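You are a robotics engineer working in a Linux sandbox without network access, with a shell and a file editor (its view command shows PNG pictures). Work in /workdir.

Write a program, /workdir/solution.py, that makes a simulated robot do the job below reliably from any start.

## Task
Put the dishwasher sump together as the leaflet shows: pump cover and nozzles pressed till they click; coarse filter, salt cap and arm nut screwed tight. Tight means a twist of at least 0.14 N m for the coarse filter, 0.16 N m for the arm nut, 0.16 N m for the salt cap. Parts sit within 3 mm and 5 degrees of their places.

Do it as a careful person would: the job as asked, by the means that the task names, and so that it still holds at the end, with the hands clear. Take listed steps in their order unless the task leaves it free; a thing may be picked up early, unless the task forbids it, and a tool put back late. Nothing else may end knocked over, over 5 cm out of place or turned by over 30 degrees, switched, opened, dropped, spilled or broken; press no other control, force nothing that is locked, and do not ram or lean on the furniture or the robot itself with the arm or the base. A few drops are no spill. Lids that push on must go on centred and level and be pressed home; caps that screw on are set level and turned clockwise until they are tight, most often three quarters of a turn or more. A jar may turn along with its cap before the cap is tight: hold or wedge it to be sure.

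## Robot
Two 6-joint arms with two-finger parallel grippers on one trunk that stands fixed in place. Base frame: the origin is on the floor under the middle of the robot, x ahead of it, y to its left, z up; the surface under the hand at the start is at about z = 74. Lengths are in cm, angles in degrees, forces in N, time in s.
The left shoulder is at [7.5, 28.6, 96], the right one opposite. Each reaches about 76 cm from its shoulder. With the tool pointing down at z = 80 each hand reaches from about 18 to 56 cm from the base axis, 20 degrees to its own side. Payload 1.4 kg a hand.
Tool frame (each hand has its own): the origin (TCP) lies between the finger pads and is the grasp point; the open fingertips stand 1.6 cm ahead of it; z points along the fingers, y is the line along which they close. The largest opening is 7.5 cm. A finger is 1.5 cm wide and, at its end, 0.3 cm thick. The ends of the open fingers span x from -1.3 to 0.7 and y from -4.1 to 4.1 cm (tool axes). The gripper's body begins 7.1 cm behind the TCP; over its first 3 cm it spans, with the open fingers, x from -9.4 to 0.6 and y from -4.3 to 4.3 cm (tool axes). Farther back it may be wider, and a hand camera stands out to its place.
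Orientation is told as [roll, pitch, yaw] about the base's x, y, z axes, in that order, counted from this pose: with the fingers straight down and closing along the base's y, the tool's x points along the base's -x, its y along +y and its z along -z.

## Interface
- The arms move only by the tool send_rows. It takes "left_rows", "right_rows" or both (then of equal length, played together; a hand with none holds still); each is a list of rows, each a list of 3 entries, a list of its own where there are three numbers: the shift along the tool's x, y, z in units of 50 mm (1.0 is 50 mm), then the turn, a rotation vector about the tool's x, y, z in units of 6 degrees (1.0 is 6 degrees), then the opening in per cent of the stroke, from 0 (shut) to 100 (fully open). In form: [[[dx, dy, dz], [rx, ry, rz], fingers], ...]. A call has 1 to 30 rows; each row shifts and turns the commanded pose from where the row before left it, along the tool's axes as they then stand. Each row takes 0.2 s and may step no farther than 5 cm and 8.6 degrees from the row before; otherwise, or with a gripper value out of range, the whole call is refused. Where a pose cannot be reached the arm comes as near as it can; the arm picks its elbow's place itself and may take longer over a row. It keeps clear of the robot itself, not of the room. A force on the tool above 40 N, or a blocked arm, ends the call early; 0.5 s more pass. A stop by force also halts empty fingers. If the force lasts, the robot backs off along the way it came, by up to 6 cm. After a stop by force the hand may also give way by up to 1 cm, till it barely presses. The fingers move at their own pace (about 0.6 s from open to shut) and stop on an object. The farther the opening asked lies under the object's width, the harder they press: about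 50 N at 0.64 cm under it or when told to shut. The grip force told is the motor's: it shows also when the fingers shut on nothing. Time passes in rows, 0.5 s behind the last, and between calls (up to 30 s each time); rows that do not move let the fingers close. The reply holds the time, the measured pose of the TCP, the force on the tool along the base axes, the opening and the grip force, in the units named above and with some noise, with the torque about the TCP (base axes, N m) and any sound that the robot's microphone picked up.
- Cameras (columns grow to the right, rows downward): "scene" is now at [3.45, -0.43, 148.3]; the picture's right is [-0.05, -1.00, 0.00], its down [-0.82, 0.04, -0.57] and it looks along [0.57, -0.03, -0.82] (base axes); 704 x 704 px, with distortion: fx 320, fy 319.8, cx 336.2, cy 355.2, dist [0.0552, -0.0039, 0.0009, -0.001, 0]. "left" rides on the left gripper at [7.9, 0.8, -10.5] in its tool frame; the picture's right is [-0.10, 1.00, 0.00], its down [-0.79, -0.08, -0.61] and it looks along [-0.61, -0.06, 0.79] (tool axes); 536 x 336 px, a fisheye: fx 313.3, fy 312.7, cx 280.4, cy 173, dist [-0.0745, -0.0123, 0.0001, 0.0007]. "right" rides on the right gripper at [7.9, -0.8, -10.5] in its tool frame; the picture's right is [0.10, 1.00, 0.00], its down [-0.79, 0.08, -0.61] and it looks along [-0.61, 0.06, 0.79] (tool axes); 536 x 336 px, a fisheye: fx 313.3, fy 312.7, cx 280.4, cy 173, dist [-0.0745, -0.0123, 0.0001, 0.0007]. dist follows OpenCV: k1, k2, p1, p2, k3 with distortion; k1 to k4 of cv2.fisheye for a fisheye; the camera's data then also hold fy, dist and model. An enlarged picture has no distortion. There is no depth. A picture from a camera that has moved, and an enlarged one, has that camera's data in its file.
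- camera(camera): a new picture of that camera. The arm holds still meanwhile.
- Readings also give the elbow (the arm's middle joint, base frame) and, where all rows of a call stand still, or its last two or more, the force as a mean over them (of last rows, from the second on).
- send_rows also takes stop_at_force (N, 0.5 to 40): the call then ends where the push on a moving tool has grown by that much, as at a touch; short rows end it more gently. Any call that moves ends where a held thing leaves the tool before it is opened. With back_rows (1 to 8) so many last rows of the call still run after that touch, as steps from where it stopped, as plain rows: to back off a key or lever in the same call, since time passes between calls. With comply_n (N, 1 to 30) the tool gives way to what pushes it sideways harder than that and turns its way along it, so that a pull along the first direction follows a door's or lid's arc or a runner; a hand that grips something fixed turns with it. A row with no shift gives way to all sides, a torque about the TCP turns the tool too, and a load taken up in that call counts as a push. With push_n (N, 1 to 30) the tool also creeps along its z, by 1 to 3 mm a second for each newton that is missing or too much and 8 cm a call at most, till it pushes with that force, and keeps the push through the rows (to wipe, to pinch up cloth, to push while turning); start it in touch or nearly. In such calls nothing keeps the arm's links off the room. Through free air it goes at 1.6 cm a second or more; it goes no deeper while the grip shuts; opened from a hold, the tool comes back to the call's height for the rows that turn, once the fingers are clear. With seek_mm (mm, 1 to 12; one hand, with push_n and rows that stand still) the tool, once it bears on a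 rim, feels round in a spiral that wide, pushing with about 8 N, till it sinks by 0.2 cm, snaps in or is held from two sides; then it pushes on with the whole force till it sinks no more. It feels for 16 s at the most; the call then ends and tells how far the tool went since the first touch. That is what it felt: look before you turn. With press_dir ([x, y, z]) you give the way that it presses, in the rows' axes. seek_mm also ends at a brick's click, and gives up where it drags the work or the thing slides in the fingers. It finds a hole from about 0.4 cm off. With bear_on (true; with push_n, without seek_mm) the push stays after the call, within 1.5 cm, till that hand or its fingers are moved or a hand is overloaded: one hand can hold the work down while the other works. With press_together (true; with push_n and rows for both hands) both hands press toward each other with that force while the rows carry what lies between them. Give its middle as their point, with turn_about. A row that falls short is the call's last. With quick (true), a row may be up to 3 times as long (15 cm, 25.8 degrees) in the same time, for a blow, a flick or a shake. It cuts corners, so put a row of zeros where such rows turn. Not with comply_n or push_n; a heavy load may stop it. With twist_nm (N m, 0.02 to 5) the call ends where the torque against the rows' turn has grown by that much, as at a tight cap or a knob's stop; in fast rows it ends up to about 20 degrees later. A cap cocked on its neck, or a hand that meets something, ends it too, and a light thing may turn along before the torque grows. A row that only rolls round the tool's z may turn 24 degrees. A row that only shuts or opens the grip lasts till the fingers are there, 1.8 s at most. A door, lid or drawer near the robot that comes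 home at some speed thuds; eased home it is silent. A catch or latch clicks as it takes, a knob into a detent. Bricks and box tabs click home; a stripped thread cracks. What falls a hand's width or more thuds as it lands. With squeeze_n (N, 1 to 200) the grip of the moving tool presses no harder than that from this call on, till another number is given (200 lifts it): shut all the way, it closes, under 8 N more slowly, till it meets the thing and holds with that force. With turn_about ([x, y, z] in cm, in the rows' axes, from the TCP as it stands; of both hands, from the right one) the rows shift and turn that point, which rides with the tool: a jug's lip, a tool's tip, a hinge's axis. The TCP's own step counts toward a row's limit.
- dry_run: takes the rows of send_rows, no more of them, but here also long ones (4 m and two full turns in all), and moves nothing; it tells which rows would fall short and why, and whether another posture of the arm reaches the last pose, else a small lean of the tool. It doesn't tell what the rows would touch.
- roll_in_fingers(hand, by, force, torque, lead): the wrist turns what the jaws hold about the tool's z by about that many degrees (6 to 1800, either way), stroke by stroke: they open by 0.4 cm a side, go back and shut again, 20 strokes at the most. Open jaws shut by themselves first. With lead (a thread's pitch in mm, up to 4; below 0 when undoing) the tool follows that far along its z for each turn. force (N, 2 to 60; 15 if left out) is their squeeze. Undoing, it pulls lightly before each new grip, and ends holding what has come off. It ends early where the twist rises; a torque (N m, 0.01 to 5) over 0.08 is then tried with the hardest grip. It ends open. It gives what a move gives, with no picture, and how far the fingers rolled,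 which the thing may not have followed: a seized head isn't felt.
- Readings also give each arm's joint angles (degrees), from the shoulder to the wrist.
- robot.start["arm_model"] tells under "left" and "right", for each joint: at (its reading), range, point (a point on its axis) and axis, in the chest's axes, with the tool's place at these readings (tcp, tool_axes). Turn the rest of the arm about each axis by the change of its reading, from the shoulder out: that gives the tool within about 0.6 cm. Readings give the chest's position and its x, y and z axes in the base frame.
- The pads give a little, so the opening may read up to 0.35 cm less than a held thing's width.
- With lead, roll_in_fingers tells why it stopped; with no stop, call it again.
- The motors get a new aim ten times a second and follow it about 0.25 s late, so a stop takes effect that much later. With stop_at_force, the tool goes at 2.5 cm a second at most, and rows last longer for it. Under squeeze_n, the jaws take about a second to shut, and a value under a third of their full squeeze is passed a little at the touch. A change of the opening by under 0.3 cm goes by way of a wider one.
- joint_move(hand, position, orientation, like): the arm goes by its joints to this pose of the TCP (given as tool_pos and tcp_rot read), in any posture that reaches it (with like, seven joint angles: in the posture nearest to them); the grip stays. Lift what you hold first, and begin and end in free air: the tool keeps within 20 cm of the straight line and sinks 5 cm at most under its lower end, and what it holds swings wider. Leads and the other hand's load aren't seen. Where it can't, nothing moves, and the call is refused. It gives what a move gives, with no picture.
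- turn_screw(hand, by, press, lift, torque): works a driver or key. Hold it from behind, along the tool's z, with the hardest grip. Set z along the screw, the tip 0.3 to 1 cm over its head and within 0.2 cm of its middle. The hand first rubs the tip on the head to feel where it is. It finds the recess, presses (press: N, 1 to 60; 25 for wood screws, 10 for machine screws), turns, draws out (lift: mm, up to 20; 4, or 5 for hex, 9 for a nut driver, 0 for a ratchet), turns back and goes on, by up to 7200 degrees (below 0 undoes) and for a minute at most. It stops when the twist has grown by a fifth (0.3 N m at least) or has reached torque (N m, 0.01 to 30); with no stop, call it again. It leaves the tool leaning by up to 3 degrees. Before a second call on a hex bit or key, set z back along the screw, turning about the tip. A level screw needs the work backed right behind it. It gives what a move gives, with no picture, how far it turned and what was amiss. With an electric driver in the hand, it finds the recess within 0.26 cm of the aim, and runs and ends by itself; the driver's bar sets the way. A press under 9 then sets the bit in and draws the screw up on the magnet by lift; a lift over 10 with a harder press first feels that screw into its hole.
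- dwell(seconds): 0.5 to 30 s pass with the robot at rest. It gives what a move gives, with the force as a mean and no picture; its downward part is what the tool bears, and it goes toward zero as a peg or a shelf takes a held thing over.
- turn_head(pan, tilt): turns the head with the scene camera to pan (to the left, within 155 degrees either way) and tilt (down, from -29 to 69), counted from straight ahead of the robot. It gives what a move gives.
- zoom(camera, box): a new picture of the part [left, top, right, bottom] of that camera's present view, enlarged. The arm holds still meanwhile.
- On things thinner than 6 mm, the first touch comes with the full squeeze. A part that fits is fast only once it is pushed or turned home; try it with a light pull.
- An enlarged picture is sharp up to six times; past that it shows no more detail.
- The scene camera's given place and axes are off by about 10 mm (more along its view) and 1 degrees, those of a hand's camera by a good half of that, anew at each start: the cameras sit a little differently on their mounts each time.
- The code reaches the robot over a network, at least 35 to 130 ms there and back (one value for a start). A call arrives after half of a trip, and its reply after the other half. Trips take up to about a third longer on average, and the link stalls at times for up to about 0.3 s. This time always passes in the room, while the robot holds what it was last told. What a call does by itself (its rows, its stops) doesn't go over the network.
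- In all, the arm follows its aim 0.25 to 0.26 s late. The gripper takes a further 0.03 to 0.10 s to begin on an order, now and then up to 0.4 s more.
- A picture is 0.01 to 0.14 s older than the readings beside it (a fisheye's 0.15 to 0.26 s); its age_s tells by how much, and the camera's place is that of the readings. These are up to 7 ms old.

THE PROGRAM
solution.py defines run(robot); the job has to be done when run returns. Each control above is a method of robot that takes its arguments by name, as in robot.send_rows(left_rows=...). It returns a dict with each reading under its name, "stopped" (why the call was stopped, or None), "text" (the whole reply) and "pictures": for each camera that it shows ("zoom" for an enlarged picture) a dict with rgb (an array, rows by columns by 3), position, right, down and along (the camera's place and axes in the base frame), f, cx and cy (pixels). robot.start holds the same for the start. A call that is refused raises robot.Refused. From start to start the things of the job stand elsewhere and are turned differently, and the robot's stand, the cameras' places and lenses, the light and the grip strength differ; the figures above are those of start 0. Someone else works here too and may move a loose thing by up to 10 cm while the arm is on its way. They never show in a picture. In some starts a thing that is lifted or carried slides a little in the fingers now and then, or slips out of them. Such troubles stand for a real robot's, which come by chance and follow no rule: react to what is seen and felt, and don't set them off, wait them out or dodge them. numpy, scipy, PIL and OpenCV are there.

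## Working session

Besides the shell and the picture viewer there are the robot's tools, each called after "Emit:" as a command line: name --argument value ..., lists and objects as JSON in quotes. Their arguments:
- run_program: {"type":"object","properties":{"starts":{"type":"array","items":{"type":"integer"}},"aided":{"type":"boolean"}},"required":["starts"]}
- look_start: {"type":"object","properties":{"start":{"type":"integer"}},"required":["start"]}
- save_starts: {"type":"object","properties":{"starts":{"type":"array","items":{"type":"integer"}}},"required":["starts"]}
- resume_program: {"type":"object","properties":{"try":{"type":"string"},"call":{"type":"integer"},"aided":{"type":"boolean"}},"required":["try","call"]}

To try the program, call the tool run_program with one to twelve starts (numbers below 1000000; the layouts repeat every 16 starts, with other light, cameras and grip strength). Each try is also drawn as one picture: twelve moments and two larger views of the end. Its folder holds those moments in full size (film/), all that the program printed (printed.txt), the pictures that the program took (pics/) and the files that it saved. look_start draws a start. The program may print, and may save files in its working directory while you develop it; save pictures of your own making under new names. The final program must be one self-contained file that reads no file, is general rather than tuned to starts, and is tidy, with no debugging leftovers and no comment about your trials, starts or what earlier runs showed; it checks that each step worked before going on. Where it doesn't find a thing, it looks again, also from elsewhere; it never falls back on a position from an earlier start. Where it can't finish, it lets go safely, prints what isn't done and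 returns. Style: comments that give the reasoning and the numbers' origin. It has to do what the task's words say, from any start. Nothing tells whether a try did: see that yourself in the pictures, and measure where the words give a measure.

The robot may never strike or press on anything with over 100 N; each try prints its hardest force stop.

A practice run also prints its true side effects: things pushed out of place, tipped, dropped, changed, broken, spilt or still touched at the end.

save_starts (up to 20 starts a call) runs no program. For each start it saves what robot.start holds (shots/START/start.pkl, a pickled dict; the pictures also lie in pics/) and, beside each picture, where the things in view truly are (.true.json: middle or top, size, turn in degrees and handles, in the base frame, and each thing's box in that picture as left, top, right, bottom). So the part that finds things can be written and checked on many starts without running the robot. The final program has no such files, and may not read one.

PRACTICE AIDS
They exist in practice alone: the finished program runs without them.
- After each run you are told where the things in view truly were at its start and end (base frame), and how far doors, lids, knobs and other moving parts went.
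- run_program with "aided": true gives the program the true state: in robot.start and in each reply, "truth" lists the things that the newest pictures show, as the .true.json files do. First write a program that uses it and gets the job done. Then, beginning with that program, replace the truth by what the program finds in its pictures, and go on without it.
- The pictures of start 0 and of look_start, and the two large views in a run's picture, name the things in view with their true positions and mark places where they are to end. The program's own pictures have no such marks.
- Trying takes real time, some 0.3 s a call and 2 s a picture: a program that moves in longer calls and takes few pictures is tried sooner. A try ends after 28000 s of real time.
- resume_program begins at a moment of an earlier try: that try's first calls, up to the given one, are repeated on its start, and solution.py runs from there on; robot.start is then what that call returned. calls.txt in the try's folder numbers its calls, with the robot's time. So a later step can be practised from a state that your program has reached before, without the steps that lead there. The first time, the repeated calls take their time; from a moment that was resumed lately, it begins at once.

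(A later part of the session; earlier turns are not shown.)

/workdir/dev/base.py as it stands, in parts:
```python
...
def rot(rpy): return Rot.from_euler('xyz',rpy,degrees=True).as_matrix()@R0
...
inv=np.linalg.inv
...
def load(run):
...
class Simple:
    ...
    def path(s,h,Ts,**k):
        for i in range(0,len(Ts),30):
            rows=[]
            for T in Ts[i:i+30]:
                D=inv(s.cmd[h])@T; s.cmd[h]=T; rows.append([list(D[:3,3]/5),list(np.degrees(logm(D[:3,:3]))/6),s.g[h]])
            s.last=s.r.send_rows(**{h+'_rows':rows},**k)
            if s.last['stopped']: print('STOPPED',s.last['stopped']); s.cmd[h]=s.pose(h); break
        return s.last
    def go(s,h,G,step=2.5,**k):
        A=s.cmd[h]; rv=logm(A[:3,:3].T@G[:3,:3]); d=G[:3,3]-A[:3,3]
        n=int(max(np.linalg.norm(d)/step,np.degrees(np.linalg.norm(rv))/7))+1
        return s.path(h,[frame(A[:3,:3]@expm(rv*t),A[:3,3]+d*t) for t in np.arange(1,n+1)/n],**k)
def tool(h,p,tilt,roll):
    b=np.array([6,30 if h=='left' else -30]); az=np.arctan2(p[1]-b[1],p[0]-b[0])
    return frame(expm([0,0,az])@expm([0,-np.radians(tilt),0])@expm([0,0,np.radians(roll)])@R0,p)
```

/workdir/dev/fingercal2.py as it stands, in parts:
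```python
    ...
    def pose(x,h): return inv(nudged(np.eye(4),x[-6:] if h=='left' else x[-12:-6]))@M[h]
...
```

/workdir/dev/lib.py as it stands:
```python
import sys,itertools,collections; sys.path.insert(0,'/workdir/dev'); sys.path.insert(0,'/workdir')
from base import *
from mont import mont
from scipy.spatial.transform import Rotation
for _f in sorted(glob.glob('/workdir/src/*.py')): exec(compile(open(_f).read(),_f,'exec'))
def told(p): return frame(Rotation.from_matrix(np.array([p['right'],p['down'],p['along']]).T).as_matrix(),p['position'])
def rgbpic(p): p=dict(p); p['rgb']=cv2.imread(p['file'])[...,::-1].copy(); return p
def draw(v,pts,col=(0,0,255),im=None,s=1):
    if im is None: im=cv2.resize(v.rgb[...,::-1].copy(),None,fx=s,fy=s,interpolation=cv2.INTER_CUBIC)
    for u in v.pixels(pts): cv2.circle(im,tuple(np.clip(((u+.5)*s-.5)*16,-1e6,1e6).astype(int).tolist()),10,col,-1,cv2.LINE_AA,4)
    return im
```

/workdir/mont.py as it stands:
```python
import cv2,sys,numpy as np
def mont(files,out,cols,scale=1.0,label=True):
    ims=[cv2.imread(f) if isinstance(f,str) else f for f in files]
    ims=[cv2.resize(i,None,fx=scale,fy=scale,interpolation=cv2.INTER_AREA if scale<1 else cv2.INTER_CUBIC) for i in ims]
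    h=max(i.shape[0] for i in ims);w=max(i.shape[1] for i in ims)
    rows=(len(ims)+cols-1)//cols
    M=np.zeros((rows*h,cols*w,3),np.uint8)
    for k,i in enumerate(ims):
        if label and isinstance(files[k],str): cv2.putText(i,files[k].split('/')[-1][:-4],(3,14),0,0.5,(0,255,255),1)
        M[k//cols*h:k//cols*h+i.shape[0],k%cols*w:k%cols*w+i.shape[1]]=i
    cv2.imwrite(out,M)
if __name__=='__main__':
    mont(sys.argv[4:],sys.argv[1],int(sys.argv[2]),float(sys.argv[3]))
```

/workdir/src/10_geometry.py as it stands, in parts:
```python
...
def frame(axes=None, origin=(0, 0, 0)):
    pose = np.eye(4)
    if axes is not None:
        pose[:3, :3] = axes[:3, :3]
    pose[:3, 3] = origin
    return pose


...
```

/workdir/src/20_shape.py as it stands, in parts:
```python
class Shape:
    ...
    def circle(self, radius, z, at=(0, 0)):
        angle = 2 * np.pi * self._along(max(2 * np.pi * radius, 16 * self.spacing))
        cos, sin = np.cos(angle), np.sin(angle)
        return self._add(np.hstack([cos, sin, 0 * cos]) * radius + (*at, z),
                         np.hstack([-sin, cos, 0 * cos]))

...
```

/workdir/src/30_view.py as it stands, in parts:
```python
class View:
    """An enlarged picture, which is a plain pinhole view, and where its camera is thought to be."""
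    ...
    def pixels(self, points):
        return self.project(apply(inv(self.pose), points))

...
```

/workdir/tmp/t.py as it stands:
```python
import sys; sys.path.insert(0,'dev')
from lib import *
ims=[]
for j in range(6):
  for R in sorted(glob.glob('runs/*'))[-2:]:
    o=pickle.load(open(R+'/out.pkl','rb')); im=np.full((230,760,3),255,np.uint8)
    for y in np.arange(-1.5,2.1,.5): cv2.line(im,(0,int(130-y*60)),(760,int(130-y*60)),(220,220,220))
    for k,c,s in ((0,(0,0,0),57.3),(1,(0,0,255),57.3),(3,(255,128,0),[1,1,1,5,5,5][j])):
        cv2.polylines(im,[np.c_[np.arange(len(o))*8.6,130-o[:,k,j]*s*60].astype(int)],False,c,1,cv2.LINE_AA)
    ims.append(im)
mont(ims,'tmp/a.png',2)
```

```bash
cd /workdir && cat dev/fingercal.py dev/fingercal2.py; python3 mont.py tmp/a.png 6 0.4 runs/006_start3/pics/*zoom.png runs/007_start3/pics/*zoom.png; python3 tmp/t.py; cp tmp/a.png tmp/b.png;  python3 mont.py tmp/a.png 7 0.3 runs/006_start3/pics/*zoom.png runs/007_start3/pics/*zoom.png
```

```text
from lib import *
from scipy.optimize import least_squares
L=load('runs/006_start3'); V=[]
for n,name,k,r in L[:28]:
    if name=='send_rows': last=r
    if name=='zoom':
        h=k['camera']; p=r['pictures']['zoom']; T=frame(rot(last[h+'_tcp_rot']),last[h+'_tool_pos'])
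        v=View(rgbpic(p),inv(T)@told(p)); v.h=h; v.w=last[h+'_gripper_width']; V.append(v)
def M0(h):
    s=1 if h=='left' else -1
    return frame(Rotation.from_matrix(np.array([[-.0975*s,.9952,0],[-.787,-.0771*s,-.612],[-.609,-.0597*s,.791]]).T).as_matrix(),(7.94,.8*s,-10.5))
for v in V: v.pose=M0(v.h)
def tri(obs):
    f=lambda x: np.concatenate([V[i].pixels(np.array([x[0],s*(x[1]+V[i].w/2),x[2]]))-u for i,s,u in obs])
    r=least_squares(f,[0,0,0]); print(r.x,np.abs(r.fun).max()); return r.x
print([(i,v.w,round(v.f)) for i,v in enumerate(V)])
for s,o in ((-1,[(1,(68,225)),(5,(229,239))]),(1,[(1,(468,260)),(5,(316,247))]),(-1,[(0,(137,254)),(5,(177,320))]),(1,[(0,(397,272)),(5,(370,335))]),
    (-1,[(0,(22,331)),(4,(151,338))]),(1,[(0,(518,380)),(4,(406,372))])):
    tri([(i,s,u) for i,u in o])
def ony(i,s,u,y):
    v=V[i]; d=v.pose[:3,:3]@np.r_[(np.array(u)-v.centre)/v.f,1]; return v.pose[:3,3]+d*(s*(y+v.w/2)-v.pose[1,3])/d[1]
for a,b in (((180,221),(358,237)),((181,240),(352,257)),((170,330),(352,345)),((158,396),(356,412))):
    tri([(0,-1,a),(0,1,b)])
for a,b in (((137,254),(397,272)),((22,331),(518,380)),((176,218),(362,234))): tri([(0,-1,a),(0,1,b)])
for a,b in (((177,254),(361,239)),): tri([(8,-1,a),(8,1,b)])
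exec(open('dev/fingercal.py').read().split("print([(i")[0])
P=dict(ax=.65,ay=.22,az=1.45,bx=.65,by=.66,bz=-1.1,cx=.65,cy=2.2,cz=-4.9,dx=-.65,dy=0.,dz=1.65,ex=-.75,ey=0.,ez=1.5,fx=-4.3,fy=0.1,fz=-2.2,ty=0.)
P={k+s:v for s in 'AB' for k,v in P.items()}
def fing(p,w,h):
    S=Shape(0.1)
    for s,t in zip((-1,1) if h=='right' else (1,-1),'AB'):
        g=type('o',(),{k[:2]:v for k,v in p.items() if k[2]==t})
        f=lambda *P:[(x,s*(y+w/2),z) for x,y,z in P]
        S.lines(*f((g.ax,g.ay,g.az),(g.bx,g.by,g.bz),(g.cx,g.cy,g.cz))).lines(*f((.62,.02,1.58),(.62,.15,1.58))).lines(*f((.5,g.ty,1.6),(g.dx,g.dy,g.dz))).lines(*f((g.ex,g.ey,g.ez),(g.fx,g.fy,g.fz)))
    return S
M={}
def prior(h):
    a=M0(h)[:3,2]; pr=doubt(.5,.5,.6,.6); pr[:3,:3]+=np.outer(a,a); return pr
for h in ('right','left'):
    vs=[v for v in V if v.h==h and v.w>7]
    f=fitted(vs,[(fing(P,7.49,h),np.eye(4))],np.eye(4),prior(h)); M[h]=frame(M0(h),(inv(f.pose)@M0(h))[:3,3])
keys=list(P); x=np.zeros(len(keys)+12); P0=dict(P)
for w in (6,4,3,2,2,1,1,.7,.7,.5):
    Pn=lambda x:{k:P0[k]+d for k,d in zip(keys,x)}
    def pose(x,h): return inv(nudged(np.eye(4),x[-6:] if h=='left' else x[-12:-6]))@M[h]
    H=np.diag(np.r_[[1/.05**2]*len(keys),[1,1,1,1e4,1e7,1e4]*2]); b=-H@x; rr=[]
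    for v in V:
        v.pose=pose(x,v.h); S=fing(Pn(x),v.w,v.h); keep=v.shows(v.pixels(S.points))&((S.points[:,0]>.52)|(v.w>4))
        u,n=v.outline(S.points[keep],S.tangents[keep]); J=normal_motion(v,S.points[keep],n,np.zeros(3))
        D=np.array([((fing(Pn(x+1e-6*e),v.w,v.h).points-S.points)[keep]*J[:,:3]).sum(1)/1e-6 for e in np.eye(len(x))[:len(keys)]]).T
        D=np.hstack([D,J*(v.h=='right'),J*(v.h=='left')])
        pl,st=v.crossings(u,n,int(3*w)+2); pull=st**4*np.exp(-.5*(pl/w)**2); pull/=(pull.sum(1)+.15)[:,None]*w*w
        H+=D.T@(D*pull.sum(1)[:,None]); b+=D.T@(pull*pl).sum(1); rr.append(np.sqrt((pull*pl**2).sum()/pull.sum()))
    x+=np.linalg.solve(H,b)
P=Pn(x);print(np.array(rr),{k:round(float(v),3) for k,v in P.items()})
for h in M: print(offset(pose(x,h),M0(h))*[1,1,1,57,57,57])
for h in M:
  O=[]
  for i in range(16):
    st=pickle.load(open(f'shots/{i}/start.pkl','rb')); p=st['pictures'][h]; T=frame(rot(st[h+'_tcp_rot']),st[h+'_tool_pos']); m=inv(T)@told(p)
    K=np.array([[p['f'],0,p['cx']-.5],[0,p['fy'],p['cy']-.5],[0,0,1]]); K2=np.array([[320,0,267.5],[0,320,267.5],[0,0,1.]])
    a,b=cv2.fisheye.initUndistortRectifyMap(K,p['dist'],np.eye(3),K2,(536,536),cv2.CV_32FC1)
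    v=View(dict(rgb=cv2.remap(p['rgb'],a,b,cv2.INTER_LINEAR),f=320,cx=268,cy=268),m)
    f=fitted([v],[(fing(P,st[h+'_gripper_width'],h),np.eye(4))],np.eye(4),prior(h)); o=offset(inv(f.pose)@m,m)*[1,1,1,57,57,57]; O.append(o)
    print(h,i,p['f'],round(f.quality,2),o,offset(m,M0(h))*[1,1,1,57,57,57])
  print(np.mean(O,0),np.std(O,0))
```

View /workdir/tmp/a.png

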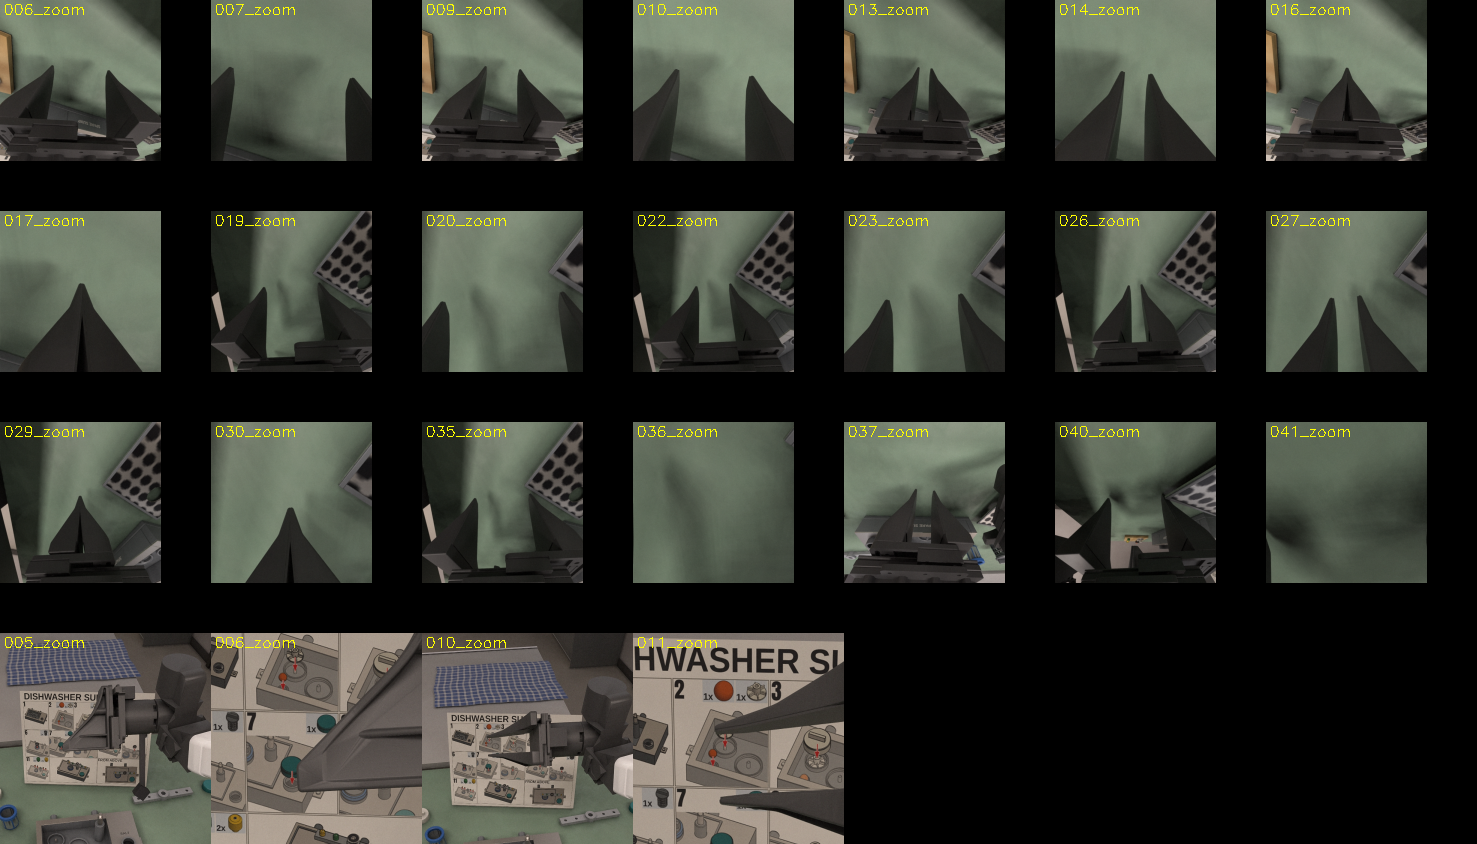

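View /workdir/tmp/b.png

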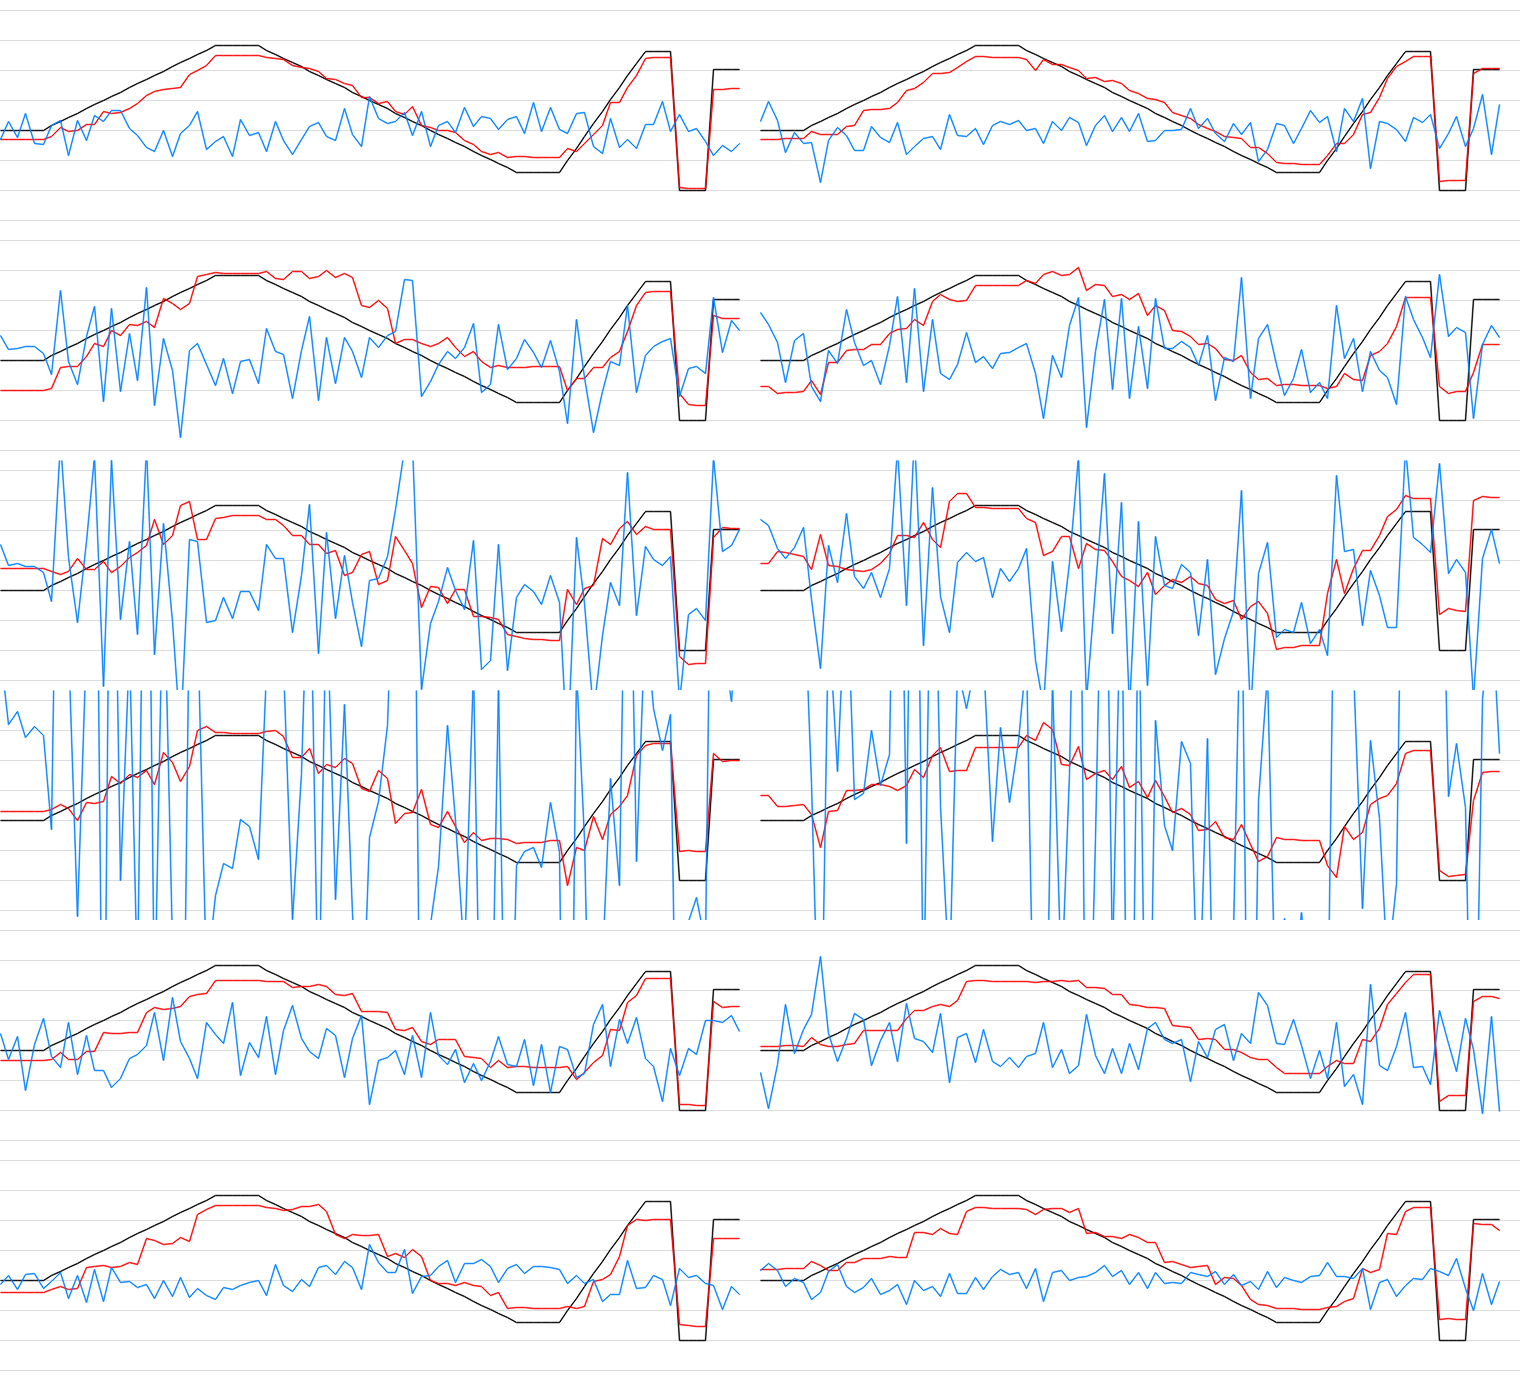

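```bash
cd /workdir && cat > tmp/h.py <<'E'
import sys; sys.path.insert(0,'/workdir/dev')
from lib import *
L=load('runs/007_start3'); ims=[]
for n,name,k,r in L:
    if 'right_tool_pos' in r: last=r
    if n in (5,10):
        p=r['pictures']['zoom']; T=frame(rot(last['right_tcp_rot']),last['right_tool_pos']); v=View(rgbpic(p),inv(T)@told(p)); print(v.pose[:3,3],last['right_gripper_width'])
        im=v.rgb[...,::-1].copy()
        for a in range(-12,13,2):
            for z in range(-28,5,2):
                u=v.pixels(np.array([a,0,z] if n==5 else [0,a,z],float)).astype(int); cv2.circle(im,tuple(u.tolist()),2 if a%10==0 and z%10==0 else 1,(0,0,255) if a==0 or z==0 else (0,255,255),-1)
        ims.append(im)
mont(ims,'tmp/a.png',2)
E
python3 tmp/h.py
```

```text
[-0.03 53.97 -0.39] 0.0
```

View /workdir/tmp/a.png

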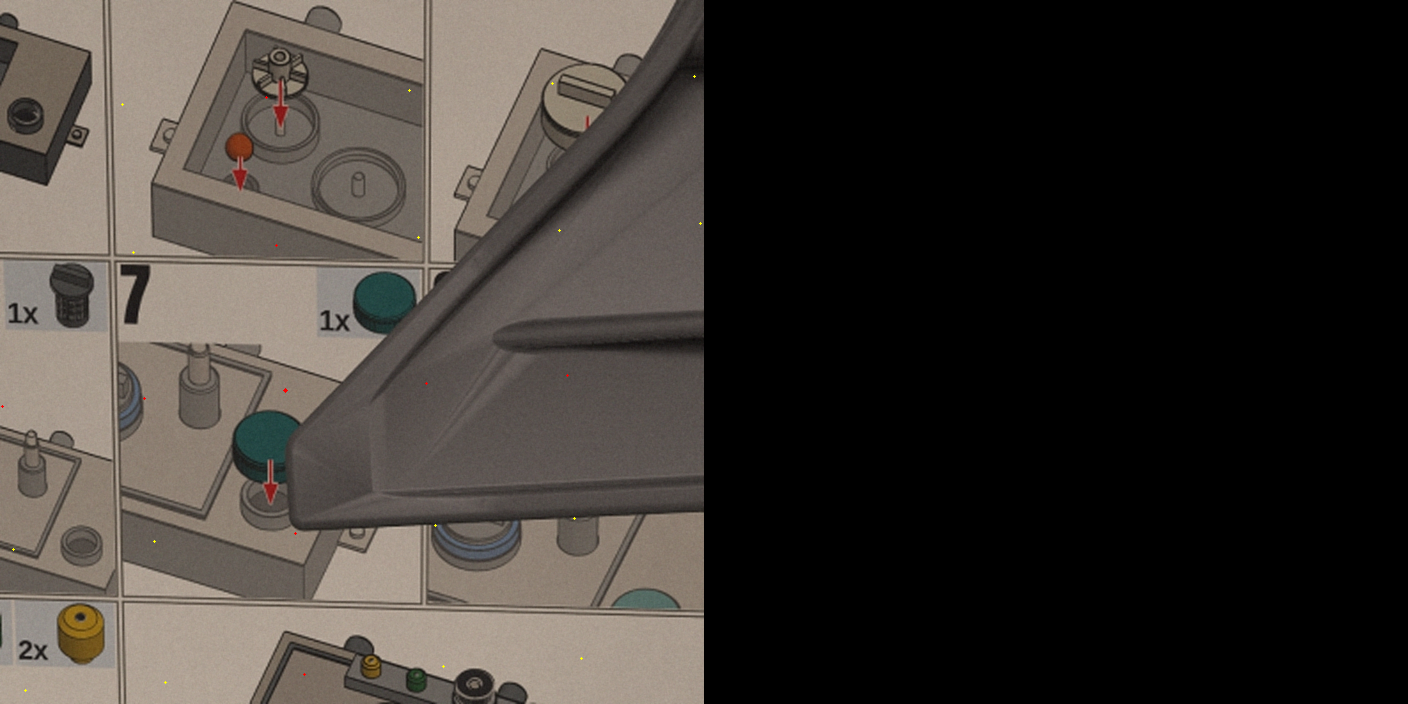

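View /workdir/runs/007_start3/pics/010_zoom.png

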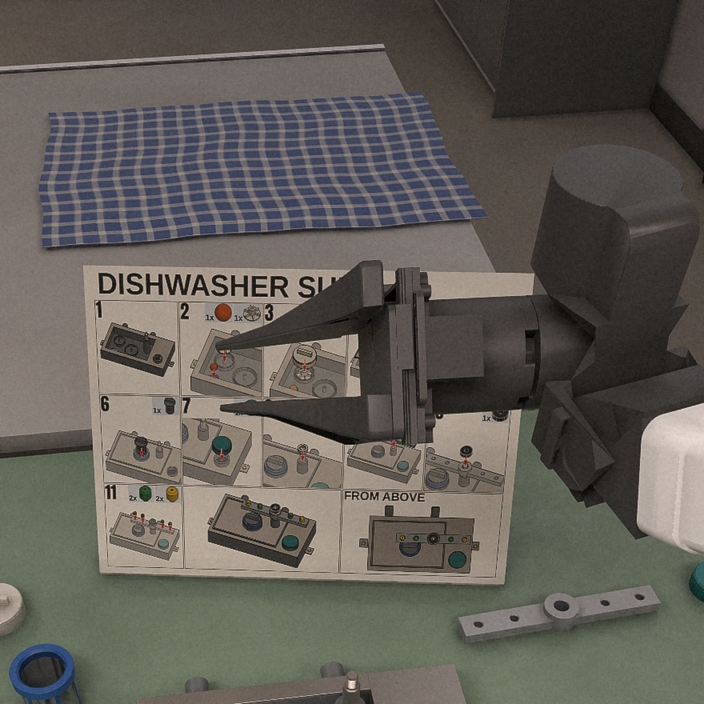

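View /workdir/runs/007_start3/pics/005_zoom.png

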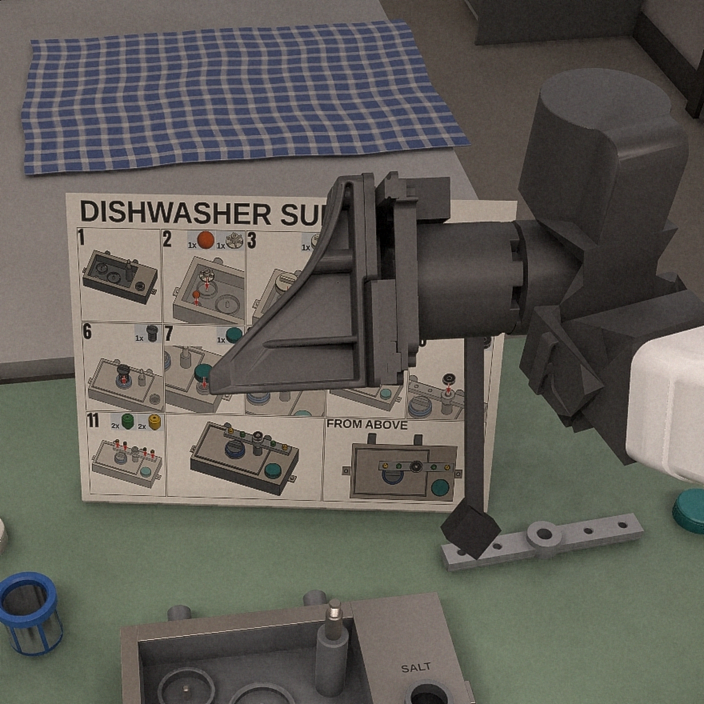

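```bash
cd /workdir && cat runs/007_start3/pics/005_zoom.json; ls runs/005_start3/pics/*.png | wc -l;  python3 mont.py tmp/a.png 10 0.28 $(ls runs/005_start3/pics/*zoom.png | tail -50)
```

```text
{"position": [3.89, -1.15, 148.92], "right": [-0.1346, -0.9909, 0.0], "down": [-0.7689, 0.1045, -0.6307], "along": [0.625, -0.0849, -0.776], "f": 974.6, "cx": 275.9, "cy": 564.9, "age_s": 0.042}66
```

```bash
cd /workdir && cat > solution.py <<'E'
import sys; sys.path.insert(0,'/workdir/dev')
from base import *
def run(robot):
    S=Simple(robot); t=time.time()
    for h,s in (('left',1),('right',-1)):
        p=S.pose(h); S.go(h,tool(h,(27,s*44,102),20,0),step=4)
    r=S.r.turn_head(pan=-8,tilt=57); print(r.keys(), r['pictures'].keys())
    c=robot.start['pictures']['scene']; p=S.r.camera(camera='scene')['pictures']['scene']
    R=np.array([p['right'],p['down'],p['along']])
    def z(P):
        L=(np.array(P,float)-p['position'])@R.T; u=L[:,:2]/L[:,2:]*p['f']+[p['cx'],p['cy']]
        b=np.clip(np.r_[u.min(0),u.max(0)],0,704).astype(int).tolist(); return S.r.zoom(camera='scene',box=b)
    def reg(x0,x1,y0,y1): return z([(x,y,74) for x in (x0,x1) for y in (y0,y1)])
    reg(32,72,-30,15); reg(26,82,-62,-12); reg(24,84,-4,44); reg(22,85,-70,48)
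    z([(80,-28,75),(88,8,102)])
    print(time.time()-t)
E
```

```text
(no output)
```

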